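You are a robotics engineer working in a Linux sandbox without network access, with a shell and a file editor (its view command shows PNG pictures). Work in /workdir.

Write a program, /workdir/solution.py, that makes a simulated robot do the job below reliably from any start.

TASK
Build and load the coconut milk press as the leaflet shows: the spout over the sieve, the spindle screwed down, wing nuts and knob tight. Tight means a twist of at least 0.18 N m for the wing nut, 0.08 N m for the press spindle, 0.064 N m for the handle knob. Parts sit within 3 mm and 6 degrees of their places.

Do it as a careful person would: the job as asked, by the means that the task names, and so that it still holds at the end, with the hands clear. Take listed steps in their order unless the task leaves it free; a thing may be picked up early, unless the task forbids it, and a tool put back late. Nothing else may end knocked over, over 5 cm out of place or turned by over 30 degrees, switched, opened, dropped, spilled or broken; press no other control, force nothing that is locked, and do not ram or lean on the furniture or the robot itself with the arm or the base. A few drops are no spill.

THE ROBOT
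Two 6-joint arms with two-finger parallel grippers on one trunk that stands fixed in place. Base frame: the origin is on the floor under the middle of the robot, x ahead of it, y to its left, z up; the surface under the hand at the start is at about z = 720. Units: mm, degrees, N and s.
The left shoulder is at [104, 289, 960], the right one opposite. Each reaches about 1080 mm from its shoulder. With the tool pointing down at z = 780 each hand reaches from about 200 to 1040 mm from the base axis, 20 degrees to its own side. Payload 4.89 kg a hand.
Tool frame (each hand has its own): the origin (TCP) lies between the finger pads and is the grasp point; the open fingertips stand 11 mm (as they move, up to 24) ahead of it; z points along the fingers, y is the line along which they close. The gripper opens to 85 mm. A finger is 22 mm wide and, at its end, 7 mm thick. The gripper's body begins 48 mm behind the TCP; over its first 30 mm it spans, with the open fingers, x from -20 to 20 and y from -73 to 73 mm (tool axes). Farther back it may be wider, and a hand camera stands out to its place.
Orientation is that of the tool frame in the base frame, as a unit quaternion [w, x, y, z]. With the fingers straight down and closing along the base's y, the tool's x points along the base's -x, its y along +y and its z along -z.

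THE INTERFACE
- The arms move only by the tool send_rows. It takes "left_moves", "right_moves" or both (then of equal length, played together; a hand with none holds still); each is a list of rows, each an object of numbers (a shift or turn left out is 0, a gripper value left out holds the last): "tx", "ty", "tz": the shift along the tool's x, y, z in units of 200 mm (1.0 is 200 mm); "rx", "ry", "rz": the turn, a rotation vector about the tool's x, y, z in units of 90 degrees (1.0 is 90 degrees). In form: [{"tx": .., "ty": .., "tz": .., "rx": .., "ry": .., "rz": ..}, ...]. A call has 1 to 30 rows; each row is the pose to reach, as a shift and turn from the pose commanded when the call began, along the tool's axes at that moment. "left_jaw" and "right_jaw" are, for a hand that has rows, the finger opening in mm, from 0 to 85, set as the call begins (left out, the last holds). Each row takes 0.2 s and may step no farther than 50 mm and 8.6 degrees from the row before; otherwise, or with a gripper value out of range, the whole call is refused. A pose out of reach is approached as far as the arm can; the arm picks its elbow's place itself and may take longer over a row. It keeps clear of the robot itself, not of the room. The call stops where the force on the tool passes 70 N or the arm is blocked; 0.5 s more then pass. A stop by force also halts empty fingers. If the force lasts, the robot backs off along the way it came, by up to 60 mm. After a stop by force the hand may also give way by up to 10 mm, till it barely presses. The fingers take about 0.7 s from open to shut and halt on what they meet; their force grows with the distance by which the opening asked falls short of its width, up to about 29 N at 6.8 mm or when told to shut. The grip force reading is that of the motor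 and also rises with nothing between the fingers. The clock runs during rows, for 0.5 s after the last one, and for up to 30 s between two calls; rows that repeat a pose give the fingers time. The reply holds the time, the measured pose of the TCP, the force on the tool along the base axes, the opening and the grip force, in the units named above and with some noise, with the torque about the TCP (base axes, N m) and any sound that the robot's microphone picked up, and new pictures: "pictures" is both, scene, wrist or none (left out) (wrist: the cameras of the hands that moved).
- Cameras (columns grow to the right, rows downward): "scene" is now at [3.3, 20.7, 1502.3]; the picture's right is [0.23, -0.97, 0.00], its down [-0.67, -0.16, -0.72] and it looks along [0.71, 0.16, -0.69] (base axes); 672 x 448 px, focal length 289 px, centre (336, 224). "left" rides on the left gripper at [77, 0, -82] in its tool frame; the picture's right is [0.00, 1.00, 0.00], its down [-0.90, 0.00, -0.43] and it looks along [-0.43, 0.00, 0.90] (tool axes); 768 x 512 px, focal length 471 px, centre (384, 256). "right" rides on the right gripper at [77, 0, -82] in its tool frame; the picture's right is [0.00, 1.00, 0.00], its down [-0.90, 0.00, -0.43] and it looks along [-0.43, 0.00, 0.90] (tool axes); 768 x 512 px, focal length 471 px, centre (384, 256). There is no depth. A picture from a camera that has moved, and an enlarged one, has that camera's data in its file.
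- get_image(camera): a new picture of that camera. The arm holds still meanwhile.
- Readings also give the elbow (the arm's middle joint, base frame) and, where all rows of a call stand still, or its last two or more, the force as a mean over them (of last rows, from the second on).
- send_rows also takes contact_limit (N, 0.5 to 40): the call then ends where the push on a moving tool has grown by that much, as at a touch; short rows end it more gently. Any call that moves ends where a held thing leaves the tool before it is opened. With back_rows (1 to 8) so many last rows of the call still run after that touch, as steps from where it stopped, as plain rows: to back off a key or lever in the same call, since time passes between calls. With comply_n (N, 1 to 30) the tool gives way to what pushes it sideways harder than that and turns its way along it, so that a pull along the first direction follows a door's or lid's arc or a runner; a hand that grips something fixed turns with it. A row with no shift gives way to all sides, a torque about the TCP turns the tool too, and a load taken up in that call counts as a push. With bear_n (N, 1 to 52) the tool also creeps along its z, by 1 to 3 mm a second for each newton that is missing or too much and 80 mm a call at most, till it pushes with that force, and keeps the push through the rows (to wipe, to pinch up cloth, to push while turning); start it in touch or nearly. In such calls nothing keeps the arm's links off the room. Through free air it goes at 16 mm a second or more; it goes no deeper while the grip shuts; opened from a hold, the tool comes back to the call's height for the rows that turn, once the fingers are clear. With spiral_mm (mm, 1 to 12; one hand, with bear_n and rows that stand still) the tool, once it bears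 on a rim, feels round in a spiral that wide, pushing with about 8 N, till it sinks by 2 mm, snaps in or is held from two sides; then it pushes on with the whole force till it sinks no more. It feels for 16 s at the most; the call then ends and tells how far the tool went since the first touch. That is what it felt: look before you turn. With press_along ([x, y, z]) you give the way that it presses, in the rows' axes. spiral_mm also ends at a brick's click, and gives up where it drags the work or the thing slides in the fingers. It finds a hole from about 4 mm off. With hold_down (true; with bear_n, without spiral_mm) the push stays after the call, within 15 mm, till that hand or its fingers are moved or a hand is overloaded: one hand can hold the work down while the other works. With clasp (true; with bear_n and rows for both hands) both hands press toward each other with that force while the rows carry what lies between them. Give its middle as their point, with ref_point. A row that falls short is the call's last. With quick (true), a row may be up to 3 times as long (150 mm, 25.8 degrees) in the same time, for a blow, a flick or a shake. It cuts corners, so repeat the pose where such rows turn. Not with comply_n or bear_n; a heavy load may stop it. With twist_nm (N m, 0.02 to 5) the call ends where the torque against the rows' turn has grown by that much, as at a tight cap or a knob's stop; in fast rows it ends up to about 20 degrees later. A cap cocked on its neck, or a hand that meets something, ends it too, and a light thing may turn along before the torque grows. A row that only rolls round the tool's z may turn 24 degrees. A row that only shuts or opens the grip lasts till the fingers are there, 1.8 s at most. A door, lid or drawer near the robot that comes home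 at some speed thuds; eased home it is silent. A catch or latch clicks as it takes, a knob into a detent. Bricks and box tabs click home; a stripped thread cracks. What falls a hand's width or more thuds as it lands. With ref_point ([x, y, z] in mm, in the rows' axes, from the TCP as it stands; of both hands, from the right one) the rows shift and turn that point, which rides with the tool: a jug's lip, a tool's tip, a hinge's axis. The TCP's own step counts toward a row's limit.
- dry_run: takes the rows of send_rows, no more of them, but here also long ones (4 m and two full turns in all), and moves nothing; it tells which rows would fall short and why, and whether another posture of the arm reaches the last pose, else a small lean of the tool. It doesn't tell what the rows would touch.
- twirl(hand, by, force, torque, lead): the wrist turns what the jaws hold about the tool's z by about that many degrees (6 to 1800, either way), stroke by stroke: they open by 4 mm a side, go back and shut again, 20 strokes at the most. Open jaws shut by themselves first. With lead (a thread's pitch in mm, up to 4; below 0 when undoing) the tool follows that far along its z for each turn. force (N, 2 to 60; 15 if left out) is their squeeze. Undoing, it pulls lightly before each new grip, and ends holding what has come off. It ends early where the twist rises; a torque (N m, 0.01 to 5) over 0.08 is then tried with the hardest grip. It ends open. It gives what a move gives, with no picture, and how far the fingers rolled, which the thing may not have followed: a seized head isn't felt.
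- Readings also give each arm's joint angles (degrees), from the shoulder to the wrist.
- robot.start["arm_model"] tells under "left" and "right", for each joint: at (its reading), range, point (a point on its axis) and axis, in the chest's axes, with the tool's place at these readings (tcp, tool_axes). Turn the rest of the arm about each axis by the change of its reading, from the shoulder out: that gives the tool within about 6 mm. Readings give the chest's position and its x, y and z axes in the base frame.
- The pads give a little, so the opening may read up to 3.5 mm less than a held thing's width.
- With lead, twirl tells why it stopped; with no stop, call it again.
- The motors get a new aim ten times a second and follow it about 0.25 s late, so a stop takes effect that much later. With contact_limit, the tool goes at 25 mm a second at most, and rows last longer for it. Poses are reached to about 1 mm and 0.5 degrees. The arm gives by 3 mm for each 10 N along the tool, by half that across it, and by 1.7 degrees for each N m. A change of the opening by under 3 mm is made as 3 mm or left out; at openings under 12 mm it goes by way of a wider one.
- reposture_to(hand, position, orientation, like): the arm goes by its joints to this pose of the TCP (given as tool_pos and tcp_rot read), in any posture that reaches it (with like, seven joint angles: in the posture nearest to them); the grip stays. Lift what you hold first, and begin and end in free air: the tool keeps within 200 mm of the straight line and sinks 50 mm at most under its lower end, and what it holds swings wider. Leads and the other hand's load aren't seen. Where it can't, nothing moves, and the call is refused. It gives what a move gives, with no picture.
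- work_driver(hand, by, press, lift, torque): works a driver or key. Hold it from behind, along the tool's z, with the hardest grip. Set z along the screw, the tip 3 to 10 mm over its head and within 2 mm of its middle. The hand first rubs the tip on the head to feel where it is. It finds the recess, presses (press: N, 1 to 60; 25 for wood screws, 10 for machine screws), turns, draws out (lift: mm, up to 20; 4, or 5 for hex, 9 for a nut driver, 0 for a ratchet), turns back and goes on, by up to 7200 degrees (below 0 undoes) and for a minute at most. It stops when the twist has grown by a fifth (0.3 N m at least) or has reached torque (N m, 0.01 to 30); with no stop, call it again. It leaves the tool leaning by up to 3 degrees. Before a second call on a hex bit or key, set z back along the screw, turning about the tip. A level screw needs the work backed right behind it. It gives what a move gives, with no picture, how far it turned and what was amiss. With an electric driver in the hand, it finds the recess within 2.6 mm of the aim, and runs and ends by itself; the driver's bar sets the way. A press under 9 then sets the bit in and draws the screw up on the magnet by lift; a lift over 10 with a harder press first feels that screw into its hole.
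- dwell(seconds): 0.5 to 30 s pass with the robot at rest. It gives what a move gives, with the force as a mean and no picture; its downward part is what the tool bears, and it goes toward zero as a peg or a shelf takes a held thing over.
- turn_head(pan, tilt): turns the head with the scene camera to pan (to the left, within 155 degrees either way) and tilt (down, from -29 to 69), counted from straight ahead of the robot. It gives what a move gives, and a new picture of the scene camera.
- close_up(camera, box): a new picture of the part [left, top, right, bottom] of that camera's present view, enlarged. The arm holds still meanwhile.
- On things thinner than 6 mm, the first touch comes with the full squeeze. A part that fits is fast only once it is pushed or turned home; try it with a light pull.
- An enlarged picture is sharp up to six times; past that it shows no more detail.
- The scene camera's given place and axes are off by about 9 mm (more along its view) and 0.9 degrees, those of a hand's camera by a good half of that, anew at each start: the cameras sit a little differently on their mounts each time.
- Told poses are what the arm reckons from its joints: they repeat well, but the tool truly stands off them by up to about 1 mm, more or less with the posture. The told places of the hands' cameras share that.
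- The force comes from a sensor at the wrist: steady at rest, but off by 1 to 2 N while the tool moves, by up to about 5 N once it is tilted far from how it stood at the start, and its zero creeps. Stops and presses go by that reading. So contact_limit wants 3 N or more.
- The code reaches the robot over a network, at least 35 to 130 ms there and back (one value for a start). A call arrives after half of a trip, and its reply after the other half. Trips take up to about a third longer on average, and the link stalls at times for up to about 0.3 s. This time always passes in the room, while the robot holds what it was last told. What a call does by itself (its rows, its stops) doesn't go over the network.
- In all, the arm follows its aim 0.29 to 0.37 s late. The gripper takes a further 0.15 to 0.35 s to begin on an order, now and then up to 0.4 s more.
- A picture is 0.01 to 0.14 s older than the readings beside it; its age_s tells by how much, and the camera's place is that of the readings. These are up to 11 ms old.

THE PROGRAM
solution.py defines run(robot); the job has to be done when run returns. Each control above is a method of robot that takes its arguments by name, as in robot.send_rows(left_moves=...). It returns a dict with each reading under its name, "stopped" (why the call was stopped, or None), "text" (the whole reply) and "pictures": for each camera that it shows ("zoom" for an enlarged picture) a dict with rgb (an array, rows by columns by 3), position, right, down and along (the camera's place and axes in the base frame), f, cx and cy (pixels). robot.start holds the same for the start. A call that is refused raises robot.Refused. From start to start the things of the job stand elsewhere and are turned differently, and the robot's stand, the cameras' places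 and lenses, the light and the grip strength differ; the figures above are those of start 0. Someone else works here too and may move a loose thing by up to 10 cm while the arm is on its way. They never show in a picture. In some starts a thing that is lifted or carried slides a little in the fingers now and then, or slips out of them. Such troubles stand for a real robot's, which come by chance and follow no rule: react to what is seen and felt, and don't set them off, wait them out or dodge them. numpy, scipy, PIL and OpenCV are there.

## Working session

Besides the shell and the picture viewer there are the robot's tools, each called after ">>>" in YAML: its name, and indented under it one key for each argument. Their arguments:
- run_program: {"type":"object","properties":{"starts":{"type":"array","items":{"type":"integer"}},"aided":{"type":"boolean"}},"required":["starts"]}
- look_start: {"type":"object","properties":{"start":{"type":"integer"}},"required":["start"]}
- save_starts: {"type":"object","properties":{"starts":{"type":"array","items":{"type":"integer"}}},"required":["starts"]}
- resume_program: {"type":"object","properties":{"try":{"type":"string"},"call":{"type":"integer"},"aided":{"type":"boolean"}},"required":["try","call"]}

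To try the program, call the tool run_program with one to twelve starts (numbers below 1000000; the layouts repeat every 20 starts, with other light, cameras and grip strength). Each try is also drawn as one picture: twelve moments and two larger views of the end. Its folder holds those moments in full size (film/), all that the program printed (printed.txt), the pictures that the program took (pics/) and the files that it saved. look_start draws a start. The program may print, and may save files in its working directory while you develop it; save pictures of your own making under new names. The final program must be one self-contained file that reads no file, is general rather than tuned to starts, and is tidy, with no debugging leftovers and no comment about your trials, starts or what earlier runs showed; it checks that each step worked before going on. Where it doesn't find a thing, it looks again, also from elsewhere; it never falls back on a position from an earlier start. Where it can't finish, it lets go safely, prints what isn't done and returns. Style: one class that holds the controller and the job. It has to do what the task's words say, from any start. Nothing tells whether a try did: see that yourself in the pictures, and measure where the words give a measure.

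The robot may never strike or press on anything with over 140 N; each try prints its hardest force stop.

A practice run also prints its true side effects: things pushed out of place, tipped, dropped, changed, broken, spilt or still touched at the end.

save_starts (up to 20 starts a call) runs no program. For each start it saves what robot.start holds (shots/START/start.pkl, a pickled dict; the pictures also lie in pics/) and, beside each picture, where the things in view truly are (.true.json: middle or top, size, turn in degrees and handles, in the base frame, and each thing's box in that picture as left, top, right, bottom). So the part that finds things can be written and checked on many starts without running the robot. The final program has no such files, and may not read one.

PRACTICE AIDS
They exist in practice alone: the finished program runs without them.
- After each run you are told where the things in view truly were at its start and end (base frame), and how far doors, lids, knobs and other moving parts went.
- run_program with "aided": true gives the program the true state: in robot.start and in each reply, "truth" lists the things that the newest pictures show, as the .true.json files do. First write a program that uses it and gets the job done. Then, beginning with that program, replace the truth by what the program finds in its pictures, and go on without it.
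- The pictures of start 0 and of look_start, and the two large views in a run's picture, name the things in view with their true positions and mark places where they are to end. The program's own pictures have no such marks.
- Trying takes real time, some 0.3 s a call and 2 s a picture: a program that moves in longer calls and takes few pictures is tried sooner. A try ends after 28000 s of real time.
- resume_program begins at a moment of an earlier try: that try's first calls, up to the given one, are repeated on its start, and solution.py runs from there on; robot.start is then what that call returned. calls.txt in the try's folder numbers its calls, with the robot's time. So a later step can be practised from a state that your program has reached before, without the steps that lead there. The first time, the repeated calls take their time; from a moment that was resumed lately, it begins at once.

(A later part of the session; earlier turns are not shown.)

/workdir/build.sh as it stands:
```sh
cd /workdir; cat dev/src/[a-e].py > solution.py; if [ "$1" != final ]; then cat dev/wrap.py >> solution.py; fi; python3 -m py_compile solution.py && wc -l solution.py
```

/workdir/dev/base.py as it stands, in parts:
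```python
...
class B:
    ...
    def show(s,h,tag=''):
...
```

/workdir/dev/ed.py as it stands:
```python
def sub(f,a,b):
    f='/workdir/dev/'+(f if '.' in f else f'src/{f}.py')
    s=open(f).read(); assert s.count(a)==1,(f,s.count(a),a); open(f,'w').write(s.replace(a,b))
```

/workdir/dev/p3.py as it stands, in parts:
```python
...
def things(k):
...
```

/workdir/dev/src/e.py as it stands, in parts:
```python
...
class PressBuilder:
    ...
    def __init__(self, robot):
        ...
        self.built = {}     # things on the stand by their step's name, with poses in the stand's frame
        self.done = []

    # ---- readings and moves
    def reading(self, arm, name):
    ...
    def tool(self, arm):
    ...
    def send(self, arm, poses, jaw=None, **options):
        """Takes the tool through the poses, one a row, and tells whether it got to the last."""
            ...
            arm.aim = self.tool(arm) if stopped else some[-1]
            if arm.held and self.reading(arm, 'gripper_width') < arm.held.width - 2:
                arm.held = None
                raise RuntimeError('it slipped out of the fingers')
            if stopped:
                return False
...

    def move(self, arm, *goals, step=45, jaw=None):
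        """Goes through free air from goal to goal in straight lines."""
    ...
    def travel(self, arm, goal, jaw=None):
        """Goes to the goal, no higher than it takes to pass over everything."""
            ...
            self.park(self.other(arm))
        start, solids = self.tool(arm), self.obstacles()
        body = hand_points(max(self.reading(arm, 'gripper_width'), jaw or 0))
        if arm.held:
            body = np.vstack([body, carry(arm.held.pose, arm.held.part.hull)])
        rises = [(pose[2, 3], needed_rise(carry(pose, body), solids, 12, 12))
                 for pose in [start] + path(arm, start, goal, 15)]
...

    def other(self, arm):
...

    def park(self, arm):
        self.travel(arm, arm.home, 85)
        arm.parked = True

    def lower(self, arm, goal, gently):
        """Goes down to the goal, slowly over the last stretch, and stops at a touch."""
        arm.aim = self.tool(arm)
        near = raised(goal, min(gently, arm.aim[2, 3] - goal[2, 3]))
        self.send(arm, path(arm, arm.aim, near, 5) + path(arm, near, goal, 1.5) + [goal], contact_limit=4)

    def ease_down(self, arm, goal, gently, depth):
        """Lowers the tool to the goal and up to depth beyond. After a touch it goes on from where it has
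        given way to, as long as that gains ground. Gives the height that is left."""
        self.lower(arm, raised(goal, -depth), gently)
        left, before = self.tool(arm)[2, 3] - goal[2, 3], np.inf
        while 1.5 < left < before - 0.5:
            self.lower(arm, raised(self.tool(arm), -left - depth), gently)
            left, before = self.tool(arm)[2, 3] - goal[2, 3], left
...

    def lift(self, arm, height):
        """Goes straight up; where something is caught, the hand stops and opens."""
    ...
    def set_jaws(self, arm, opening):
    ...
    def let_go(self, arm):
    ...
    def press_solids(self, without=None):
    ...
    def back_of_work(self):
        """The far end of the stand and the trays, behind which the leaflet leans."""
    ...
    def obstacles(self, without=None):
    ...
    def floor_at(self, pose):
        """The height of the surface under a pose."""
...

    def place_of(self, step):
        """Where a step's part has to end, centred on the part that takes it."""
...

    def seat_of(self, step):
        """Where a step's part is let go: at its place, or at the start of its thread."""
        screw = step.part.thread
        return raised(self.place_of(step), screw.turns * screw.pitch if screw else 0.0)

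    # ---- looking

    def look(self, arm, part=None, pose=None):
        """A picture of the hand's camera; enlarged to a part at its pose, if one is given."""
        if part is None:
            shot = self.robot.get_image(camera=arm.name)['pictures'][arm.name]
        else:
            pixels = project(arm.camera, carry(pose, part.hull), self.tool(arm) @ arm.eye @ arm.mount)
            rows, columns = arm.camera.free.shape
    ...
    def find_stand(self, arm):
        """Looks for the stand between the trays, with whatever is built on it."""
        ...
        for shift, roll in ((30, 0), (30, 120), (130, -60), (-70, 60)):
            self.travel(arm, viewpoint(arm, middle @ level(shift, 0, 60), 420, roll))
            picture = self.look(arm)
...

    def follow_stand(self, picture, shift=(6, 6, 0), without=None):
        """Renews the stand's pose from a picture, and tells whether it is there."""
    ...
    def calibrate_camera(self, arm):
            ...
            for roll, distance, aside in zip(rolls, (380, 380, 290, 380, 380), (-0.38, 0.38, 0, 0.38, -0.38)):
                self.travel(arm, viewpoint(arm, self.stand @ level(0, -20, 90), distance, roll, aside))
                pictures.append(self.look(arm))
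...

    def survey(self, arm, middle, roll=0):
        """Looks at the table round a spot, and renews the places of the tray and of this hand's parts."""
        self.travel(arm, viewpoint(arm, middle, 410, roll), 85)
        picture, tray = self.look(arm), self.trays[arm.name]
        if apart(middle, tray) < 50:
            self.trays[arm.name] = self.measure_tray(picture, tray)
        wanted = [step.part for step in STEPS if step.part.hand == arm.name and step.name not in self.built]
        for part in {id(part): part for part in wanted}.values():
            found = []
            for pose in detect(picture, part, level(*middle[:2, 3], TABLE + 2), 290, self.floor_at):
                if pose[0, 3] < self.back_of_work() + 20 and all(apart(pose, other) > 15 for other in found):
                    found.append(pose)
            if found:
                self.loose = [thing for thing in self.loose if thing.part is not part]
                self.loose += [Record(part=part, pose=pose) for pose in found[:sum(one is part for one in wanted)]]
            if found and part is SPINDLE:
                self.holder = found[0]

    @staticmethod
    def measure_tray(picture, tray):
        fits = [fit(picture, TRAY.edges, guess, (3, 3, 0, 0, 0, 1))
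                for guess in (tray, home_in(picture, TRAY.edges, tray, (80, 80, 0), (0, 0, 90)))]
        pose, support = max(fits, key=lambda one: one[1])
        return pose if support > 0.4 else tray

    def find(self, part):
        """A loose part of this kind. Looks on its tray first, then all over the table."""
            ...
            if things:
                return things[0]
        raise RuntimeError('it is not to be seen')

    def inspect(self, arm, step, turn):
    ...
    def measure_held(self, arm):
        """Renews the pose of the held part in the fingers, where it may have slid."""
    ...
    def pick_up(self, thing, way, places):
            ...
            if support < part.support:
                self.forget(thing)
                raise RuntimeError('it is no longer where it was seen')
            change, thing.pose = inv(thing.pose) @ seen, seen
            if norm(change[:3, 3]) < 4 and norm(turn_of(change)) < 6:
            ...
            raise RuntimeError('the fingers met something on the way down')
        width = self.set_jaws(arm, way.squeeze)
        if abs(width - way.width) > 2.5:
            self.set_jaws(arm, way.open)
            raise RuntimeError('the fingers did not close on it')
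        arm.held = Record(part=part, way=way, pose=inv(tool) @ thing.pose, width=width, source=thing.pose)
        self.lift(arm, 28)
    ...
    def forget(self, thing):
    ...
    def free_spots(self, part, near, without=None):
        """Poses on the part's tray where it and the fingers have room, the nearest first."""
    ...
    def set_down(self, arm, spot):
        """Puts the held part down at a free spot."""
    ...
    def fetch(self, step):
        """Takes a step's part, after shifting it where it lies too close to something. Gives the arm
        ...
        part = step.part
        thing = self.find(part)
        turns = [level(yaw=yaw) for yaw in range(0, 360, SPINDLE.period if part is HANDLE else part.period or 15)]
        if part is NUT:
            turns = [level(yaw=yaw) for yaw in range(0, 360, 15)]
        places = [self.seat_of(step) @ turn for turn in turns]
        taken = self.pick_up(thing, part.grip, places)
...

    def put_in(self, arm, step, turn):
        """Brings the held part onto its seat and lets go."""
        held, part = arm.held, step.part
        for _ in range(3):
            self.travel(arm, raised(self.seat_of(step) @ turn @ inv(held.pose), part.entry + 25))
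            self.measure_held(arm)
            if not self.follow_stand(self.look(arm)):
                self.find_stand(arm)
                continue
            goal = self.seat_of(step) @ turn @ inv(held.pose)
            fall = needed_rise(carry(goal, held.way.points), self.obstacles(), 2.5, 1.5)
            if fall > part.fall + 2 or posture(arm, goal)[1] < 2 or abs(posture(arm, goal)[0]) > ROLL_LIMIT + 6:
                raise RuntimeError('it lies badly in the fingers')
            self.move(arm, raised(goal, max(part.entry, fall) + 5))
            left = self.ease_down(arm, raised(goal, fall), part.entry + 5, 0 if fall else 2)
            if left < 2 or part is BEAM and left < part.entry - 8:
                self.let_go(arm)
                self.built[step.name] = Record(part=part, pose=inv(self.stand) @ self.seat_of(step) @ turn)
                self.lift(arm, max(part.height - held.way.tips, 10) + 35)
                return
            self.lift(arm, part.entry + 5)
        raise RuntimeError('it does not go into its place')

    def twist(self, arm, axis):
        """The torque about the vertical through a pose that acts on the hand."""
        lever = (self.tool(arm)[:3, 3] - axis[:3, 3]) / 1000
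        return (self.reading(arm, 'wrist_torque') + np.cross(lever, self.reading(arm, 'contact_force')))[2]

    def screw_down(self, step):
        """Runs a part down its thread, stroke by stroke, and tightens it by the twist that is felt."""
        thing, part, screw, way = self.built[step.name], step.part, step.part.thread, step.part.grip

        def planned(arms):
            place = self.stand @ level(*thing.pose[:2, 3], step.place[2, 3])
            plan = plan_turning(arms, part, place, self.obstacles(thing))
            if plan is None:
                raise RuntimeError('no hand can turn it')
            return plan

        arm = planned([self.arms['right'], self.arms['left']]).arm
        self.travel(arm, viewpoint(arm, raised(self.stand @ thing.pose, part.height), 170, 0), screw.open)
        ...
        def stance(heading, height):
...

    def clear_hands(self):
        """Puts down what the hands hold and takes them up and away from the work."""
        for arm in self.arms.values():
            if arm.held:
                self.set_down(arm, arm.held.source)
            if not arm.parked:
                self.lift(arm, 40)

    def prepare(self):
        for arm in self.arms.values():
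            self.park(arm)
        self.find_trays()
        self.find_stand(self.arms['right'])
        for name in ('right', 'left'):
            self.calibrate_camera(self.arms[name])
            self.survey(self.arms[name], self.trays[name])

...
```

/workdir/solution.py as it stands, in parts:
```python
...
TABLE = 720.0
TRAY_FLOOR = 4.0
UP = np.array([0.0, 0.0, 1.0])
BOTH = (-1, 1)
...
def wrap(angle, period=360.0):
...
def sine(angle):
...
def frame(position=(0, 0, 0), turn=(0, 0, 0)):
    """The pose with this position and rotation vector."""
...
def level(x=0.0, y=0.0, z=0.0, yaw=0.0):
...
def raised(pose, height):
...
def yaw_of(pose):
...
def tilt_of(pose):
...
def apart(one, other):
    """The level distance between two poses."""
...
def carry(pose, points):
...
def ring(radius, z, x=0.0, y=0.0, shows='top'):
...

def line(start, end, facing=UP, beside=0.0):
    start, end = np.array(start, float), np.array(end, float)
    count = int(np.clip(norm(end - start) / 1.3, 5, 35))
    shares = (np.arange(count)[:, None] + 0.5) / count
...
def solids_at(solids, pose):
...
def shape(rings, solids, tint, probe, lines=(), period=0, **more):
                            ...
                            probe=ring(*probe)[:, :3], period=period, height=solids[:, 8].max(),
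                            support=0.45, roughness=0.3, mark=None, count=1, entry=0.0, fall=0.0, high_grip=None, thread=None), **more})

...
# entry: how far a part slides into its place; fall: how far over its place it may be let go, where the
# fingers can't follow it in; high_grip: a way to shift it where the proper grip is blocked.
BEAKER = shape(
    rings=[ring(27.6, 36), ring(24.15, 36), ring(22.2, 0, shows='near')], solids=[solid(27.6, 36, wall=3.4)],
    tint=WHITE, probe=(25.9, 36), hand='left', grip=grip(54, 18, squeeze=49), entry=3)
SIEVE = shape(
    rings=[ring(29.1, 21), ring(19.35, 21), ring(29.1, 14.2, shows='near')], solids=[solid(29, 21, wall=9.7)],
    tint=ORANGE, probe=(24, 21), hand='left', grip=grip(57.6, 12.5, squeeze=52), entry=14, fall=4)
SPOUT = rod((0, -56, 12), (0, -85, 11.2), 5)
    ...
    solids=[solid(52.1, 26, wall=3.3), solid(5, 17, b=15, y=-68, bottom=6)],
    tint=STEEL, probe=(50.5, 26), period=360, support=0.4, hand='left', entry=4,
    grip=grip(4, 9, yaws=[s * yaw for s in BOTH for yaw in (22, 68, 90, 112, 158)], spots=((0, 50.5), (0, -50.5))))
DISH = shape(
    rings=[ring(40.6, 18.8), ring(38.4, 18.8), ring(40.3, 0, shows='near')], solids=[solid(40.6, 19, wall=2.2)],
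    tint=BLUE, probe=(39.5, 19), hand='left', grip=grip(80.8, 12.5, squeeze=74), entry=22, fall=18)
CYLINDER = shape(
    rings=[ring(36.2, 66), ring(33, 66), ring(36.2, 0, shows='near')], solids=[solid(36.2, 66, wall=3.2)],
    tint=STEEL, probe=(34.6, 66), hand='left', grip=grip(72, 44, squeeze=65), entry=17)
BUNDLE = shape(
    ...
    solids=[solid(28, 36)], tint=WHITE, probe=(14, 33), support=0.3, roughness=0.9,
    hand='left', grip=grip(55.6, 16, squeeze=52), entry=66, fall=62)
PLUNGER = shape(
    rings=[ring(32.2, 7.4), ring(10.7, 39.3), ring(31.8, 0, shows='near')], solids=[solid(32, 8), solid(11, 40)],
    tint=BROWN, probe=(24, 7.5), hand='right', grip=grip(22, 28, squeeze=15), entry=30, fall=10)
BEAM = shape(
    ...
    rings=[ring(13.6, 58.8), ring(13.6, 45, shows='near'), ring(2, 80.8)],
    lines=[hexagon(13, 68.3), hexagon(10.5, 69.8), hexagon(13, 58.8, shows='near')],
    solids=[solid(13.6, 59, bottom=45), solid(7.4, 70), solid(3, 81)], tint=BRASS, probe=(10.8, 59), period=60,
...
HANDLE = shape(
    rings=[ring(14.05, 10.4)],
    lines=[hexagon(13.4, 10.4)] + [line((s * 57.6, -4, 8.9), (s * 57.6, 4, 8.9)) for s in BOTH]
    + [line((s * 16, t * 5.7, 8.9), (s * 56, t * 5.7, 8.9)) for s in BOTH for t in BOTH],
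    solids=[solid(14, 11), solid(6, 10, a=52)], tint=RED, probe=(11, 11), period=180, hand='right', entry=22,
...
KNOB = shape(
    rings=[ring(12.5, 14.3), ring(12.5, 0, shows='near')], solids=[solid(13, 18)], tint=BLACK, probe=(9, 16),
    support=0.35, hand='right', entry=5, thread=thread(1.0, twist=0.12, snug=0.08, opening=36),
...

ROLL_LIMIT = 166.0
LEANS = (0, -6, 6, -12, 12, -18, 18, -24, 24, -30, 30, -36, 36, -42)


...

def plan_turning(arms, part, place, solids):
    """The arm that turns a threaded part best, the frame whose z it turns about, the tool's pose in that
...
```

```bash
cd /workdir/dev; cp src/e.py old/e_028.py; cat > /tmp/e3.py <<'E'
from ed import sub
import re
# ---- models
sub('b',"""    rings=[ring(14.05, 10.4)],
    lines=[hexagon(13.4, 10.4)] + [line((s * 57.6, -4, 8.9), (s * 57.6, 4, 8.9)) for s in BOTH]
    + [line((s * 16, t * 5.7, 8.9), (s * 56, t * 5.7, 8.9)) for s in BOTH for t in BOTH],""","""    rings=[ring(14, 10.8)],
    lines=[hexagon(13.6, 10.8)] + [line((s * 57.8, -3, 9), (s * 57.8, 3, 9)) for s in BOTH]
    + [line((s * 17, t * 5.9, 7.8), (s * 54, t * 5.9, 7.8), gap=2.6) for s in BOTH for t in BOTH],""")
sub('b',"""def line(start, end, facing=UP, beside=0.0):
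    start, end = np.array(start, float), np.array(end, float)
    count = int(np.clip(norm(end - start) / 1.3, 5, 35))""","""def line(start, end, facing=UP, beside=0.0, gap=1.3):
    start, end = np.array(start, float), np.array(end, float)
    count = int(np.clip(norm(end - start) / gap, 5, 35))""")
sub('b',"rings=[ring(12.5, 14.3), ring(12.5, 0, shows='near')]","rings=[ring(12.6, 13.75), ring(12.9, 1.1, shows='near')]")
sub('b',"hexagon(13, 68.3)","hexagon(13, 68.2)")
sub('b',"""support=0.45, roughness=0.3, mark=None, count=1, entry=0.0, fall=0.0, high_grip=None, thread=None), **more})""",
"""support=0.45, roughness=0.3, mark=None, count=1, entry=0.0, fall=0.0, play=0.0,
                            high_grip=None, push=None, thread=None), **more})""")
sub('b',"""# fingers can't follow it in; high_grip: a way to shift it where the proper grip is blocked.""",
"""# fingers can't follow it in; play: how far it may be set off the middle of what takes it; high_grip: a
# way to shift it where the proper grip is blocked; push: where shut fingers press to drag it.""")
sub('b',"grip=grip(54, 18, squeeze=49), entry=3)","entry=3, play=1,\n    grip=grip(54, 18, squeeze=49), high_grip=grip(6, 22, spots=((0, 25.5),)))")
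sub('b',"grip=grip(57.6, 12.5, squeeze=52), entry=14, fall=4)","entry=14, fall=4,\n    grip=grip(57.6, 12.5, squeeze=52))")
sub('b',"hand='left', entry=4,\n","hand='left', entry=4, play=1,\n")
sub('b',"grip=grip(80.8, 12.5, squeeze=74), entry=22, fall=18)","entry=22, fall=18,\n    grip=grip(80.8, 12.5, squeeze=74), high_grip=grip(3.8, 9, spots=((0, 38.8),)), push=grip(0, 5))")
sub('b',"grip=grip(72, 44, squeeze=65), entry=17)","entry=17, play=1,\n    grip=grip(72, 44, squeeze=65), high_grip=grip(5, 50, spots=((0, 33.7),)))")
sub('b',"grip=grip(55.6, 16, squeeze=52), entry=66, fall=62)","entry=66, fall=62, play=2.5, grip=grip(55.6, 16, squeeze=52), push=grip(0, 36))")
sub('b',"grip=grip(22, 28, squeeze=15), entry=30, fall=10)","entry=30, fall=10,\n    grip=grip(22, 28, squeeze=15), push=grip(0, 40))")

s=open('src/e.py').read()
def swap(name,new):
    global s
    m=re.search(r'(    @staticmethod\n)?    def %s\(.*?(?=\n    (def |# ----|@static)|\n\ndef run)'%name,s,re.S); assert m,name
    s=s[:m.start()]+new.strip('\n')+'\n'+s[m.end():]
s=s.replace("""        self.done = []
""","""        self.refuted = []   # things that seemed to lie somewhere, but did not at a closer look
""")
s=s.replace("""            if arm.held and self.reading(arm, 'gripper_width') < arm.held.width - 2:
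                arm.held = None
                raise RuntimeError('it slipped out of the fingers')
""","""            if arm.held and self.reading(arm, 'gripper_width') < arm.held.way.squeeze + 1.2:
                arm.held = None
                raise RuntimeError('it slipped out of the fingers')
""")
swap('park','''
    def park(self, arm):
        self.travel(arm, arm.home, 85)
        arm.parked = True

    def view(self, arm, target, distance, roll, aside=0.0, jaw=None):
        """Brings the hand's camera to look at the target, from no lower than the hand has room."""
        goal = viewpoint(arm, target, distance, roll, aside)
        self.travel(arm, raised(goal, needed_rise(carry(goal, self.body(arm, jaw)), self.obstacles(), 12, 12)), jaw)

    def body(self, arm, jaw):
        """Points all over the hand and what it holds, in the tool's frame."""
        points = hand_points(max(self.reading(arm, 'gripper_width'), jaw or 0))
        return np.vstack([points, carry(arm.held.pose, arm.held.part.hull)]) if arm.held else points
''')
s=s.replace("""        start, solids = self.tool(arm), self.obstacles()
        body = hand_points(max(self.reading(arm, 'gripper_width'), jaw or 0))
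        if arm.held:
            body = np.vstack([body, carry(arm.held.pose, arm.held.part.hull)])
""","""        start, solids, body = self.tool(arm), self.obstacles(), self.body(arm, jaw)
""")
swap('lower','''
    def lower(self, arm, goal, gently):
        """Goes down to the goal, slowly over the last stretch, and takes up the play of the joints there.
        Stops at a touch."""
        for _ in range(4):
            arm.aim = self.tool(arm)
            slow = min(gently, arm.aim[2, 3] - goal[2, 3])
            poses = path(arm, arm.aim, goal, 5)
            if slow > 1.5:
                poses = path(arm, arm.aim, raised(goal, slow), 5) + path(arm, raised(goal, slow), goal, 1.5)
            if not self.send(arm, poses + [goal], contact_limit=4) or apart(self.tool(arm), goal) < 0.35:
                return
''')
swap('place_of','''
    def seat_of(self, step):
        """Where a step's part has to be let go: in the part that takes it, as near its place as that
        allows, or at the start of its thread."""
        place, screw = step.place.copy(), step.part.thread
        if step.base:
            base = self.built[step.base].pose
            off = apart(base, place)
            place[:2, 3] += (base - place)[:2, 3] * max(1 - step.part.play / (off + 1e-9), 0.5 if step.part.play else 1)
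            if step.part is HANDLE:
                place = place @ level(yaw=wrap(yaw_of(base), SPINDLE.period))
        return raised(self.stand @ place, screw.turns * screw.pitch if screw else 0.0)
''')
s=re.sub(r'\n    def seat_of\(self, step\):\n        """Where a step\'s part is let go: at its place.*?0\.0\)\n','',s,flags=re.S)
s=s.replace("self.travel(arm, viewpoint(arm, middle @ level(shift, 0, 60), 420, roll))","self.view(arm, middle @ level(shift, 0, 60), 420, roll)")
s=s.replace("self.travel(arm, viewpoint(arm, self.stand @ level(0, -20, 90), distance, roll, aside))","self.view(arm, self.stand @ level(0, -20, 90), distance, roll, aside)")
swap('survey','''
    def survey(self, arm, middle, roll=0):
        """Looks at the table round a spot, and renews the places of the tray and of this hand's parts."""
        self.view(arm, middle, 410, roll, jaw=85)
        picture, tray = self.look(arm), self.trays[arm.name]
        if apart(middle, tray) < 50:
            self.trays[arm.name] = self.measure_tray(picture, tray)
        wanted = [step.part for step in STEPS if step.part.hand == arm.name and step.name not in self.built]
        for part in {id(part): part for part in wanted}.values():
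            found, false = [], [thing.pose for thing in self.refuted if thing.part is part]
            for pose in detect(picture, part, level(*middle[:2, 3], TABLE + 2), 290, self.floor_at):
                new = all(apart(pose, one) > 15 for one in found) and all(apart(pose, one) > 5 for one in false)
                if new and pose[0, 3] < self.back_of_work() + 20:
                    found.append(pose)
            if found:
                self.loose = [thing for thing in self.loose if thing.part is not part]
                self.loose += [Record(part=part, pose=pose) for pose in found[:sum(one is part for one in wanted)]]
            if found and part is SPINDLE:
                self.holder = found[0]
''')
s=s.replace("""        pose, support = max(fits, key=lambda one: one[1])
""","""        pose, support = best_of(fits)
""")
s=s.replace("""                return things[0]
        raise RuntimeError('it is not to be seen')""","""                return things[0]
        self.refuted = []
        raise RuntimeError('it is not to be seen')""")
swap('inspect','''
    def inspect(self, arm, thing):
        """The pose of a part on the stand, as seen from where the hand is; None if it doesn't show."""
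        part = thing.part
        if not self.follow_stand(self.look(arm), without=thing):
            self.find_stand(arm)
            return None
        expected = self.stand @ thing.pose
        picture = self.look(arm, part, expected)
        edges = in_sight(part.edges, solids_at(self.press_solids(thing), inv(thing.pose)),
                         (inv(expected) @ picture.pose)[:3, 3])
        turn = part.period / 2 if part.thread else min(part.period, 8)
        pose, support = measure(picture, Record(**{**vars(part), 'edges': edges}), expected, (8, 8, 8), (0, 0, turn))
        return pose if support > 0.3 else None
''')
s=s.replace("""                self.forget(thing)
                raise RuntimeError('it is no longer where it was seen')""","""                self.forget(thing)
                self.refuted.append(thing)
                raise RuntimeError('it is not where it was seen')""")
s=s.replace("pose=inv(tool) @ thing.pose, width=width, source=thing.pose)","pose=inv(tool) @ thing.pose, source=thing.pose)")
s=s.replace("""        width = self.set_jaws(arm, way.squeeze)
        if abs(width - way.width) > 2.5:""","""        if abs(self.set_jaws(arm, way.squeeze) - way.width) > 2.5:""")
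s=s.replace("""        thing = self.find(part)
        turns = [level(yaw=yaw) for yaw in range(0, 360, SPINDLE.period if part is HANDLE else part.period or 15)]
        if part is NUT:
            turns = [level(yaw=yaw) for yaw in range(0, 360, 15)]
""","""        astray = [thing for thing in self.loose if thing.part is part and self.floor_at(thing.pose) > TABLE + TRAY_FLOOR]
        thing = astray[0] if astray else self.find(part)
        spacing = SPINDLE.period if part is HANDLE else 15 if part.thread else part.period or 15
        turns = [level(yaw=yaw) for yaw in range(0, 360, spacing)]
""")
swap('put_in','''
    def put_in(self, arm, step, turn):
        """Brings the held part onto its seat and lets go. Where it meets a rim, it tries again all round."""
        held, part = arm.held, step.part
        for spread in (0.9, 1.6):
            for _ in range(2):
                self.travel(arm, raised(self.seat_of(step) @ turn @ inv(held.pose), part.entry + 25))
                self.measure_held(arm)
                if self.follow_stand(self.look(arm)):
                    break
                self.find_stand(arm)
            else:
                raise RuntimeError('the stand does not show from over its place')
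            goal = self.seat_of(step) @ turn @ inv(held.pose)
            fall = needed_rise(carry(goal, held.way.points), self.obstacles(), 2.5, 1.5)
            if fall > part.fall + 2 or posture(arm, goal)[1] < 2 or abs(posture(arm, goal)[0]) > ROLL_LIMIT + 6:
                raise RuntimeError('it lies badly in the fingers')
            goal, left = raised(goal, fall), max(part.entry - fall, 0)
            self.move(arm, raised(goal, left + 7))
            for shift in [(0, 0)] + [(spread * sine(90 - angle), spread * sine(angle)) for angle in range(0, 360, 60)]:
                self.lower(arm, level(*shift, left + 2.5) @ goal, 0)
                left = self.ease_down(arm, level(*shift) @ goal, 0 if fall else 2)
                if left < 2 or part is BEAM and left < part.entry - 8:
                    self.let_go(arm)
                    self.built[step.name] = Record(part=part, pose=inv(self.stand) @ self.seat_of(step) @ turn, turned=0.0)
                    self.lift(arm, max(part.height - held.way.tips, 10) + 35)
                    return
            self.lift(arm, part.entry + 5)
        raise RuntimeError('it does not go into its place')

    def nudge(self, arm, step, pose):
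        """Presses lightly on a part that the fingers can't get round, and drags it onto its seat."""
        part, seat = step.part, self.seat_of(step)
        start = level(*pose[:2, 3], seat[2, 3])
        plan = plan_carry(arm, part, part.push, start, [start], self.obstacles(self.built[step.name]))
        if plan is None:
            raise RuntimeError('no hand can get at it')
        self.travel(arm, raised(start @ plan[0], part.entry + 15), 0)
        self.lower(arm, raised(start @ plan[0], -3), 18)
        arm.aim, way = self.tool(arm), (seat - start)[:3, 3]
        way += 0.7 * way / max(norm(way), 0.7)
        self.send(arm, [level(*(share * way - UP)) @ arm.aim for share in (0, 0, 0.25, 0.5, 0.75, 1, 1)])
        self.lift(arm, part.entry + 15)
''')
swap('ease_down','''
    def ease_down(self, arm, goal, depth):
        """Lowers the tool slowly to the goal and up to depth beyond. After a touch it goes on from where
        it has given way to, as long as that gains ground. Gives the height that is left."""
        before = self.tool(arm)[2, 3] - goal[2, 3]
        self.lower(arm, raised(goal, -depth), np.inf)
        left = self.tool(arm)[2, 3] - goal[2, 3]
        while 1.5 < left < before - 0.5:
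            self.lower(arm, raised(self.tool(arm), -left - depth), np.inf)
            left, before = self.tool(arm)[2, 3] - goal[2, 3], left
        return left
''')
swap('screw_down','''
    def plan_screwing(self, step, arms):
        thing = self.built[step.name]
        place = self.stand @ level(*thing.pose[:2, 3], step.place[2, 3])
        plan = plan_turning(arms, step.part, place, self.obstacles(thing))
        if plan is None:
            raise RuntimeError('no hand can turn it')
        return plan

    def swing(self, plan, start, end, feed, rate, **options):
        """Turns the tool about a thread's axis from heading to heading while it sinks by feed, and tells
        whether it got there."""
        count = int(abs(end - start) / (rate if plan.upright else min(rate, 8))) + 1
        shares = np.linspace(0, 1, count + 1)[1:]
        heights = (1 - shares) * feed if feed > 0 else -shares * feed
        poses = [stance(plan, start + share * (end - start), height) for share, height in zip(shares, heights)]
        return self.send(plan.arm, poses, **options)

    def screw_down(self, arm, step):
        """Runs a part down its thread, stroke by stroke, and tightens it by the twist that is felt."""
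        thing, part, screw, way = self.built[step.name], step.part, step.part.thread, step.part.grip
        plan, heading, snug, tight = self.plan_screwing(step, [arm]), None, False, False
        while not tight:
            if thing.turned > 360 * (screw.turns + 2):
                thing.turned = 0.0
                raise RuntimeError('it does not get tight')
            start = plan.first - (plan.first - yaw_of(self.stand @ thing.pose)) % 180 if part is NUT else plan.first
            end = max(plan.last, start - 45) if snug else plan.last
            feed = 0.0 if snug else screw.pitch * (start - end) / 360 + 0.3
            if heading is None:
                self.travel(arm, stance(plan, start, feed + 42), screw.open)
                self.lower(arm, stance(plan, start, feed), 3)
                if self.tool(arm)[2, 3] > stance(plan, start, feed)[2, 3] + 2:
                    raise RuntimeError('the fingers met something on the way down')
            else:
                self.swing(plan, heading, start, -feed, 23.5)
            idle_twist, idle_force = self.twist(arm, plan.axis), self.reading(arm, 'contact_force')
            try:
                if abs(self.set_jaws(arm, way.squeeze) - way.width) > 3:
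                    raise RuntimeError('the fingers did not close on it')
                pull = (self.reading(arm, 'contact_force') - idle_force)[:2]
                if norm(pull) > 1.5:
                    plan.axis = level(*(GIVE * pull).clip(-1.5, 1.5)) @ plan.axis
                    self.send(arm, [stance(plan, start, feed)])
                if snug:
                    for heading in np.arange(start - 2.5, end - 1, -2.5):
                        self.send(arm, [stance(plan, heading, 0)] * 2)
                        tight = self.twist(arm, plan.axis) - idle_twist > screw.twist
                        if tight:
                            break
                    snug = False
                else:
                    near_end = thing.turned + start - end > 360 * screw.turns - 90
                    snug = not self.swing(plan, start, end, feed, 6 if near_end else 23.5, twist_nm=screw.snug)
                heading = start - (start + 10 - yaw_of(self.tool(arm))) % 360 + 10
                thing.turned += start - heading
                thing.pose = thing.pose @ level(yaw=heading - start)
                thing.pose[2, 3] = step.place[2, 3] + screw.pitch * max(screw.turns - thing.turned / 360, 0)
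            finally:
                self.set_jaws(arm, screw.open)
            self.send(arm, [stance(plan, heading, 0)])
        self.lift(arm, 42)
        if thing.turned < 360 * (screw.turns - 1):
            raise RuntimeError(f'it binds after {thing.turned / 360:.1f} turns')
''')
swap('check','''
    def check(self, arm, step, slack, rolls):
        """Makes sure that a part sits on its seat, from where the hand is (None) or with these rolls of
        the hand. Otherwise the part is dragged there, or counts as loose again."""
        thing, part, seen = self.built[step.name], step.part, None
        for roll in rolls:
            if roll is not None:
                self.view(arm, raised(self.stand @ thing.pose, part.height), 180, roll, jaw=85)
            pose = self.inspect(arm, thing)
            if pose is None:
                continue
            seen, seat = pose, self.seat_of(step)
            off = max(apart(seen, seat) * 2.8 / (slack if part.play else 2.8), abs(seen[2, 3] - (self.stand @ thing.pose)[2, 3]))
            askew = max(tilt_of(seen), abs(wrap(yaw_of(seen) - yaw_of(seat))) if part is PAN else 0)
            if off < 2.8 and askew < 4.5:
                seen = inv(self.stand) @ seen
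                thing.pose = level(*seen[:2, 3], thing.pose[2, 3], yaw_of(seen))
                return
        if 360 < thing.turned:
            return
        if seen is not None and part.push and apart(seen, seat) < 8:
            self.nudge(arm, step, seen)
        else:
            del self.built[step.name]
            self.loose += [Record(part=part, pose=seen)] if seen is not None else []
        raise RuntimeError('it does not sit right')
''')
swap('do','''
    def do(self, step, slack):
        """One attempt at a step, from the state that it is in."""
        arm, rolls = self.arms[step.part.hand], (0, -70, 70)
        if step.name not in self.built:
            arm, turn = self.fetch(step)
            self.put_in(arm, step, turn)
            rolls = (None, -70, 70)
        self.check(arm, step, slack, rolls)
        if step.part.thread:
            turner = self.plan_screwing(step, [arm, self.other(arm)]).arm
            if turner is not arm:
                self.check(turner, step, slack, (0, -70, 70))
            self.screw_down(turner, step)
            self.check(turner, step, slack, (None,))
''')
swap('clear_hands','''
    def clear_hands(self):
        """Puts down what the hands hold and takes them up from the work."""
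        for arm in self.arms.values():
            if arm.held:
                spots = [arm.held.source]
                if self.floor_at(arm.held.source) > TABLE + TRAY_FLOOR:
                    spots = self.free_spots(arm.held.part, arm.held.source) + spots
                self.set_down(arm, spots[0])
            if not arm.parked and self.tool(arm)[2, 3] < TABLE + 260:
                self.lift(arm, 40)

    def park_both(self):
        for arm in self.arms.values():
            self.park(arm)
''')
s=s.replace("""    def prepare(self):
        for arm in self.arms.values():
            self.park(arm)
""","""    def prepare(self):
        self.park_both()
""")
swap('run','''
    def persist(self, name, attempt):
        """Repeats an attempt, which is given the slack that it may leave (mm), and tells whether it worked."""
        for count, slack in enumerate((1.8, 2.3, 2.8, 2.8, 2.8, 2.8)):
            try:
                if count:
                    self.clear_hands()
                attempt(slack)
                return True
            except (RuntimeError, self.robot.Refused) as setback:
                print(f'{name}: {setback}')
        return False

    def run(self):
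        to_do = list(STEPS)
        if self.persist('first look', lambda _: self.prepare()):
            while to_do and self.persist(to_do[0].name, lambda slack: self.do(to_do[0], slack)):
                to_do.pop(0)
        if to_do:
            self.persist('letting go', lambda _: self.clear_hands())
        self.persist('hands clear', lambda _: self.park_both())
        print('Not done: ' + ', '.join(step.name for step in to_do) if to_do else 'The press is built and loaded.')
''')
open('src/e.py','w').write(s)
sub('d',"""def plan_turning(""",'''def stance(plan, heading, height):
    """The tool's pose in a plan for turning."""
    return plan.axis @ level(z=height + 0.3, yaw=heading) @ plan.hold


def plan_turning(''')
sub('d',"ROLL_LIMIT = 166.0\n","ROLL_LIMIT = 166.0\nGIVE = 0.3    # mm that the hand and its fingers give sideways for each newton\n")
E
python3 - < /tmp/e3.py; cd ..; bash build.sh; python3 -m pyflakes solution.py 2>&1 | head; grep -n "place_of\|seat_of(self" solution.py
```

```text
1385 solution.py
python3.13: No module named pyflakes
837:    def seat_of(self, step):
```

```bash
cd /workdir/dev; python3 - <<'E'
from ed import sub
sub('e',"""        while not tight:
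            if thing.turned > 360 * (screw.turns + 2):
                thing.turned = 0.0
                raise RuntimeError('it does not get tight')
""","""        most = max(thing.turned, 360 * screw.turns) + 720
        while not tight:
            if thing.turned > most:
                raise RuntimeError('it does not get tight')
""")
sub('e',"""                    raise RuntimeError('the fingers met something on the way down')
            else:
                self.swing(""","""                    raise RuntimeError('the fingers met something on the way down')
                self.send(arm, [stance(plan, start, feed)])
            else:
                self.swing(""")
sub('e',"""                heading = start - (start + 10 - yaw_of(self.tool(arm))) % 360 + 10
                thing.turned""","""                    heading = start - (start + 10 - yaw_of(self.tool(arm))) % 360 + 10 if snug else end
                thing.turned""")
sub('e',"""            self.send(arm, [stance(plan, heading, 0)])
        self.lift(arm, 42)""","""            if snug:
                self.send(arm, [stance(plan, heading, 0)])
        self.lift(arm, 42)""")
sub('e',"        if 360 < thing.turned:\n","        if part.thread and 1 < thing.turned / 360 < part.thread.turns + 2:\n")
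E
cd ..; bash build.sh
```

```text
1387 solution.py
```

>>> run_program:
  starts: [48,49,52,58,40,47]
  aided: true

```text
start 48: the program ran to its end; ended at 1201 s after 641 calls; force stops 0; side effects: none; picture: runs/030_start48/film.png
truly, at the start (base frame, mm): press stand middle [832.0, -57.0, 817.0], turned -81.0 degrees; catch beaker middle [707.0, 220.0, 742.0], turned -107.0 degrees; milk sieve middle [794.0, 194.0, 734.0], turned -107.0 degrees; drip pan middle [896.0, 315.0, 737.0], turned -107.0 degrees; strainer dish middle [884.0, 182.0, 733.0], turned -107.0 degrees; press cylinder middle [761.0, 376.0, 757.0], turned -107.0 degrees; coconut bundle middle [773.0, 283.0, 742.0], turned -107.0 degrees; wooden plunger middle [693.0, -277.0, 744.0], turned -88.0 degrees; cross beam middle [890.0, -346.0, 732.0], turned -88.0 degrees; turning handle middle [767.0, -438.0, 729.0], turned 148.0 degrees; wing nut middle [663.0, -396.0, 734.0], turned 3.0 degrees; wing nut middle [741.0, -346.0, 734.0], turned -173.0 degrees; press spindle middle [777.0, -265.0, 765.0], turned -88.0 degrees; handle knob middle [693.0, -342.0, 733.0], turned 178.0 degrees; teal press tray middle [823.0, 274.0, 726.0], turned -107.0 degrees
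truly, at the end (base frame, mm): press stand middle [834.0, -57.0, 817.0], turned -80.0 degrees; catch beaker middle [780.0, -66.0, 752.0], turned -108.0 degrees; milk sieve middle [779.0, -65.0, 766.0], turned -107.0 degrees; drip pan middle [857.0, -53.0, 791.0], turned -80.0 degrees; strainer dish middle [874.0, -50.0, 791.0], turned -142.0 degrees; press cylinder middle [874.0, -49.0, 820.0], turned 38.0 degrees; wooden plunger middle [874.0, -48.0, 843.0], turned -79.0 degrees; cross beam middle [873.0, -49.0, 893.0], turned -80.0 degrees; turning handle middle [873.0, -50.0, 928.0], turned -140.0 degrees; wing nut middle [859.0, 36.0, 911.0], turned -118.0 degrees; wing nut middle [888.0, -137.0, 911.0], turned 165.0 degrees; press spindle middle [873.0, -49.0, 904.0], turned -81.0 degrees; handle knob middle [873.0, -49.0, 943.0], turned -172.0 degrees; ladle middle [517.0, 875.0, 802.0], turned -11.0 degrees
The press is built and loaded.

start 49: the program ran to its end; ended at 1428 s after 773 calls; force stops 0; side effects: none; picture: runs/030_start49/film.png
truly, at the start (base frame, mm): press stand middle [832.0, 3.0, 817.0], turned -88.0 degrees; catch beaker middle [716.0, 241.0, 742.0], turned -99.0 degrees; milk sieve middle [805.0, 226.0, 734.0], turned -99.0 degrees; drip pan middle [896.0, 358.0, 737.0], turned 178.0 degrees; strainer dish middle [896.0, 226.0, 733.0], turned -99.0 degrees; press cylinder middle [750.0, 402.0, 757.0], turned -99.0 degrees; coconut bundle middle [774.0, 312.0, 742.0], turned -99.0 degrees; wooden plunger middle [716.0, -210.0, 744.0], turned -88.0 degrees; cross beam middle [914.0, -278.0, 732.0], turned -88.0 degrees; turning handle middle [825.0, -377.0, 729.0], turned -179.0 degrees; wing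 nut middle [823.0, -290.0, 734.0], turned 10.0 degrees; wing nut middle [683.0, -298.0, 734.0], turned -51.0 degrees; press spindle middle [801.0, -197.0, 765.0], turned -88.0 degrees; handle knob middle [673.0, -461.0, 729.0], turned -47.0 degrees; teal spindle tray middle [809.0, -282.0, 733.0], turned -88.0 degrees; teal press tray middle [824.0, 309.0, 726.0], turned -99.0 degrees
truly, at the end (base frame, mm): press stand middle [832.0, 3.0, 817.0], turned -87.0 degrees; catch beaker middle [776.0, 1.0, 752.0], turned -112.0 degrees; milk sieve middle [776.0, 1.0, 766.0], turned -112.0 degrees; drip pan middle [856.0, 5.0, 791.0], turned -87.0 degrees; strainer dish middle [872.0, 6.0, 791.0], turned -127.0 degrees; press cylinder middle [872.0, 6.0, 820.0], turned -157.0 degrees; wooden plunger middle [872.0, 7.0, 843.0], turned 170.0 degrees; cross beam middle [873.0, 6.0, 893.0], turned -87.0 degrees; turning handle middle [873.0, 6.0, 928.0], turned 39.0 degrees; wing nut middle [868.0, 93.0, 911.0], turned -155.0 degrees; wing nut middle [876.0, -83.0, 911.0], turned -99.0 degrees; press spindle middle [873.0, 6.0, 904.0], turned 159.0 degrees; handle knob middle [873.0, 6.0, 943.0], turned -83.0 degrees
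second wing nut: it does not go into its place
second wing nut: the fingers did not close on it
handle knob: no hand can get at it
The press is built and loaded.

start 52: the program ran to its end; ended at 168 s after 68 calls; force stops 0; side effects: none; picture: runs/030_start52/film.png
truly, at the start (base frame, mm): press stand middle [860.0, 3.0, 817.0], turned -97.0 degrees; catch beaker middle [698.0, 200.0, 742.0], turned -88.0 degrees; milk sieve middle [788.0, 204.0, 734.0], turned -88.0 degrees; drip pan middle [845.0, 351.0, 737.0], turned -88.0 degrees; strainer dish middle [877.0, 223.0, 733.0], turned -88.0 degrees; press cylinder middle [698.0, 365.0, 757.0], turned -88.0 degrees; coconut bundle middle [740.0, 282.0, 742.0], turned -88.0 degrees; wooden plunger middle [715.0, -211.0, 744.0], turned -95.0 degrees; cross beam middle [903.0, -301.0, 732.0], turned -95.0 degrees; turning handle middle [823.0, -352.0, 729.0], turned 60.0 degrees; wing nut middle [667.0, -294.0, 734.0], turned -143.0 degrees; wing nut middle [711.0, -411.0, 734.0], turned 17.0 degrees; press spindle middle [800.0, -208.0, 765.0], turned -95.0 degrees; handle knob middle [789.0, -253.0, 733.0], turned 160.0 degrees; teal spindle tray middle [799.0, -293.0, 733.0], turned -95.0 degrees
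truly, at the end (base frame, mm): press stand middle [860.0, 3.0, 817.0], turned -97.0 degrees; catch beaker middle [698.0, 200.0, 742.0], turned -88.0 degrees; milk sieve middle [788.0, 204.0, 734.0], turned -88.0 degrees; drip pan middle [845.0, 351.0, 737.0], turned -88.0 degrees; strainer dish middle [877.0, 223.0, 733.0], turned -88.0 degrees; press cylinder middle [698.0, 365.0, 757.0], turned -88.0 degrees; coconut bundle middle [740.0, 282.0, 742.0], turned -88.0 degrees; wooden plunger middle [715.0, -211.0, 744.0], turned -95.0 degrees; cross beam middle [903.0, -301.0, 732.0], turned -95.0 degrees; turning handle middle [823.0, -352.0, 729.0], turned 60.0 degrees; wing nut middle [667.0, -294.0, 734.0], turned -143.0 degrees; wing nut middle [711.0, -411.0, 734.0], turned 17.0 degrees; press spindle middle [800.0, -208.0, 765.0], turned -95.0 degrees; handle knob middle [789.0, -253.0, 733.0], turned 160.0 degrees
first look: the stand is not to be seen
first look: the stand is not to be seen
first look: the stand is not to be seen
first look: the stand is not to be seen
first look: the stand is not to be seen
first look: the stand is not to be seen
Not done: catch beaker, milk sieve, drip pan, strainer dish, press cylinder, coconut bundle, plunger, cross beam, first wing nut, second wing nut, press spindle, turning handle, handle knob

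start 58: the program ran to its end; ended at 539 s after 262 calls; force stops 0; side effects: none; picture: runs/030_start58/film.png
truly, at the start (base frame, mm): press stand middle [920.0, 84.0, 817.0], turned 91.0 degrees; catch beaker middle [726.0, 337.0, 742.0], turned -97.0 degrees; milk sieve middle [815.0, 326.0, 734.0], turned -97.0 degrees; drip pan middle [894.0, 463.0, 737.0], turned -97.0 degrees; strainer dish middle [906.0, 331.0, 733.0], turned -97.0 degrees; press cylinder middle [751.0, 500.0, 757.0], turned -97.0 degrees; coconut bundle middle [779.0, 411.0, 742.0], turned -97.0 degrees; wooden plunger middle [758.0, -121.0, 744.0], turned -90.0 degrees; cross beam middle [949.0, -167.0, 732.0], turned -92.0 degrees; turning handle middle [845.0, -354.0, 725.0], turned -175.0 degrees; wing nut middle [801.0, -271.0, 734.0], turned -6.0 degrees; wing nut middle [744.0, -307.0, 734.0], turned 147.0 degrees; press spindle middle [843.0, -111.0, 765.0], turned -90.0 degrees; handle knob middle [816.0, -219.0, 733.0], turned -15.0 degrees; teal press tray middle [830.0, 410.0, 726.0], turned -97.0 degrees
truly, at the end (base frame, mm): press stand middle [920.0, 84.0, 817.0], turned 91.0 degrees; catch beaker middle [977.0, 85.0, 752.0], turned -99.0 degrees; milk sieve middle [816.0, 325.0, 734.0], turned -108.0 degrees; drip pan middle [894.0, 463.0, 737.0], turned -97.0 degrees; strainer dish middle [906.0, 331.0, 733.0], turned -97.0 degrees; press cylinder middle [751.0, 500.0, 757.0], turned -97.0 degrees; coconut bundle middle [779.0, 411.0, 742.0], turned -97.0 degrees; wooden plunger middle [758.0, -121.0, 744.0], turned -90.0 degrees; cross beam middle [949.0, -167.0, 732.0], turned -92.0 degrees; turning handle middle [845.0,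 -354.0, 725.0], turned -175.0 degrees; wing nut middle [801.0, -271.0, 734.0], turned -6.0 degrees; wing nut middle [744.0, -307.0, 734.0], turned 147.0 degrees; press spindle middle [843.0, -111.0, 765.0], turned -90.0 degrees; handle knob middle [816.0, -219.0, 733.0], turned -15.0 degrees
catch beaker: the stand does not show from over its place
milk sieve: the stand does not show from over its place
milk sieve: the stand does not show from over its place
milk sieve: the stand does not show from over its place
milk sieve: the stand does not show from over its place
milk sieve: the stand does not show from over its place
milk sieve: the stand does not show from over its place
Not done: milk sieve, drip pan, strainer dish, press cylinder, coconut bundle, plunger, cross beam, first wing nut, second wing nut, press spindle, turning handle, handle knob

start 40: the program ran to its end; ended at 1170 s after 656 calls; force stops 0; side effects: none; picture: runs/030_start40/film.png
truly, at the start (base frame, mm): press stand middle [790.0, 154.0, 817.0], turned -176.0 degrees; catch beaker middle [698.0, 368.0, 742.0], turned -76.0 degrees; milk sieve middle [785.0, 389.0, 734.0], turned -76.0 degrees; drip pan middle [811.0, 545.0, 737.0], turned -76.0 degrees; strainer dish middle [869.0, 426.0, 733.0], turned -76.0 degrees; press cylinder middle [665.0, 530.0, 757.0], turned -76.0 degrees; coconut bundle middle [722.0, 456.0, 742.0], turned -76.0 degrees; wooden plunger middle [652.0, -54.0, 744.0], turned -86.0 degrees; cross beam middle [851.0, -117.0, 732.0], turned -86.0 degrees; turning handle middle [789.0, -166.0, 729.0], turned -86.0 degrees; wing nut middle [738.0, -245.0, 734.0], turned -155.0 degrees; wing nut middle [669.0, -153.0, 734.0], turned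 -156.0 degrees; press spindle middle [736.0, -39.0, 765.0], turned -86.0 degrees; handle knob middle [626.0, -219.0, 733.0], turned 118.0 degrees; teal spindle tray middle [746.0, -123.0, 733.0], turned -86.0 degrees; teal press tray middle [769.0, 473.0, 726.0], turned -76.0 degrees
truly, at the end (base frame, mm): press stand middle [790.0, 154.0, 817.0], turned -176.0 degrees; catch beaker middle [786.0, 210.0, 752.0], turned -162.0 degrees; milk sieve middle [785.0, 209.0, 766.0], turned -148.0 degrees; drip pan middle [792.0, 131.0, 791.0], turned -177.0 degrees; strainer dish middle [793.0, 114.0, 791.0], turned -117.0 degrees; press cylinder middle [792.0, 114.0, 820.0], turned -117.0 degrees; wooden plunger middle [793.0, 114.0, 843.0], turned -67.0 degrees; cross beam middle [792.0, 113.0, 893.0], turned -176.0 degrees; turning handle middle [792.0, 114.0, 928.0], turned -11.0 degrees; wing nut middle [880.0, 120.0, 911.0], turned 23.0 degrees; wing nut middle [705.0, 108.0, 911.0], turned -172.0 degrees; press spindle middle [792.0, 113.0, 904.0], turned -71.0 degrees; handle knob middle [792.0, 113.0, 943.0], turned 19.0 degrees; teal press tray middle [769.0, 473.0, 726.0], turned -76.0 degrees
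milk sieve: it is not where it was seen
handle knob: no hand can get at it
The press is built and loaded.

start 47: the program ran to its end; ended at 1075 s after 619 calls; force stops 0; side effects: none; picture: runs/030_start47/film.png
truly, at the start (base frame, mm): press stand middle [718.0, 54.0, 817.0], turned 168.0 degrees; catch beaker middle [609.0, 270.0, 742.0], turned -86.0 degrees; milk sieve middle [699.0, 276.0, 734.0], turned -86.0 degrees; drip pan middle [752.0, 425.0, 737.0], turned -86.0 degrees; strainer dish middle [788.0, 297.0, 733.0], turned -86.0 degrees; press cylinder middle [605.0, 435.0, 757.0], turned -86.0 degrees; coconut bundle middle [648.0, 353.0, 742.0], turned -86.0 degrees; wooden plunger middle [629.0, -160.0, 744.0], turned -105.0 degrees; cross beam middle [798.0, -281.0, 732.0], turned -105.0 degrees; turning handle middle [730.0, -271.0, 729.0], turned -128.0 degrees; wing nut middle [647.0, -224.0, 734.0], turned 0.0 degrees; wing nut middle [697.0, -383.0, 734.0], turned 173.0 degrees; press spindle middle [713.0, -171.0, 765.0], turned -105.0 degrees; handle knob middle [570.0, -218.0, 733.0], turned -115.0 degrees; teal spindle tray middle [697.0, -255.0, 733.0], turned -105.0 degrees; teal press tray middle [698.0, 361.0, 726.0], turned -86.0 degrees
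truly, at the end (base frame, mm): press stand middle [718.0, 53.0, 817.0], turned 168.0 degrees; catch beaker middle [731.0, 108.0, 752.0], turned -173.0 degrees; milk sieve middle [731.0, 108.0, 766.0], turned -173.0 degrees; drip pan middle [715.0, 29.0, 791.0], turned 168.0 degrees; strainer dish middle [712.0, 12.0, 791.0], turned -128.0 degrees; press cylinder middle [711.0, 13.0, 820.0], turned -128.0 degrees; coconut bundle middle [711.0, 14.0, 805.0], turned -112.0 degrees; wooden plunger middle [710.0, 14.0, 843.0], turned -102.0 degrees; cross beam middle [711.0, 14.0, 893.0], turned 167.0 degrees; turning handle middle [710.0, 14.0, 928.0], turned -156.0 degrees; wing nut middle [624.0, 32.0, 911.0], turned 6.0 degrees; press spindle middle [711.0, 14.0, 904.0], turned -96.0 degrees; handle knob middle [711.0, 14.0, 943.0], turned -123.0 degrees; teal press tray middle [698.0, 361.0, 726.0], turned -86.0 degrees
The press is built and loaded.
```

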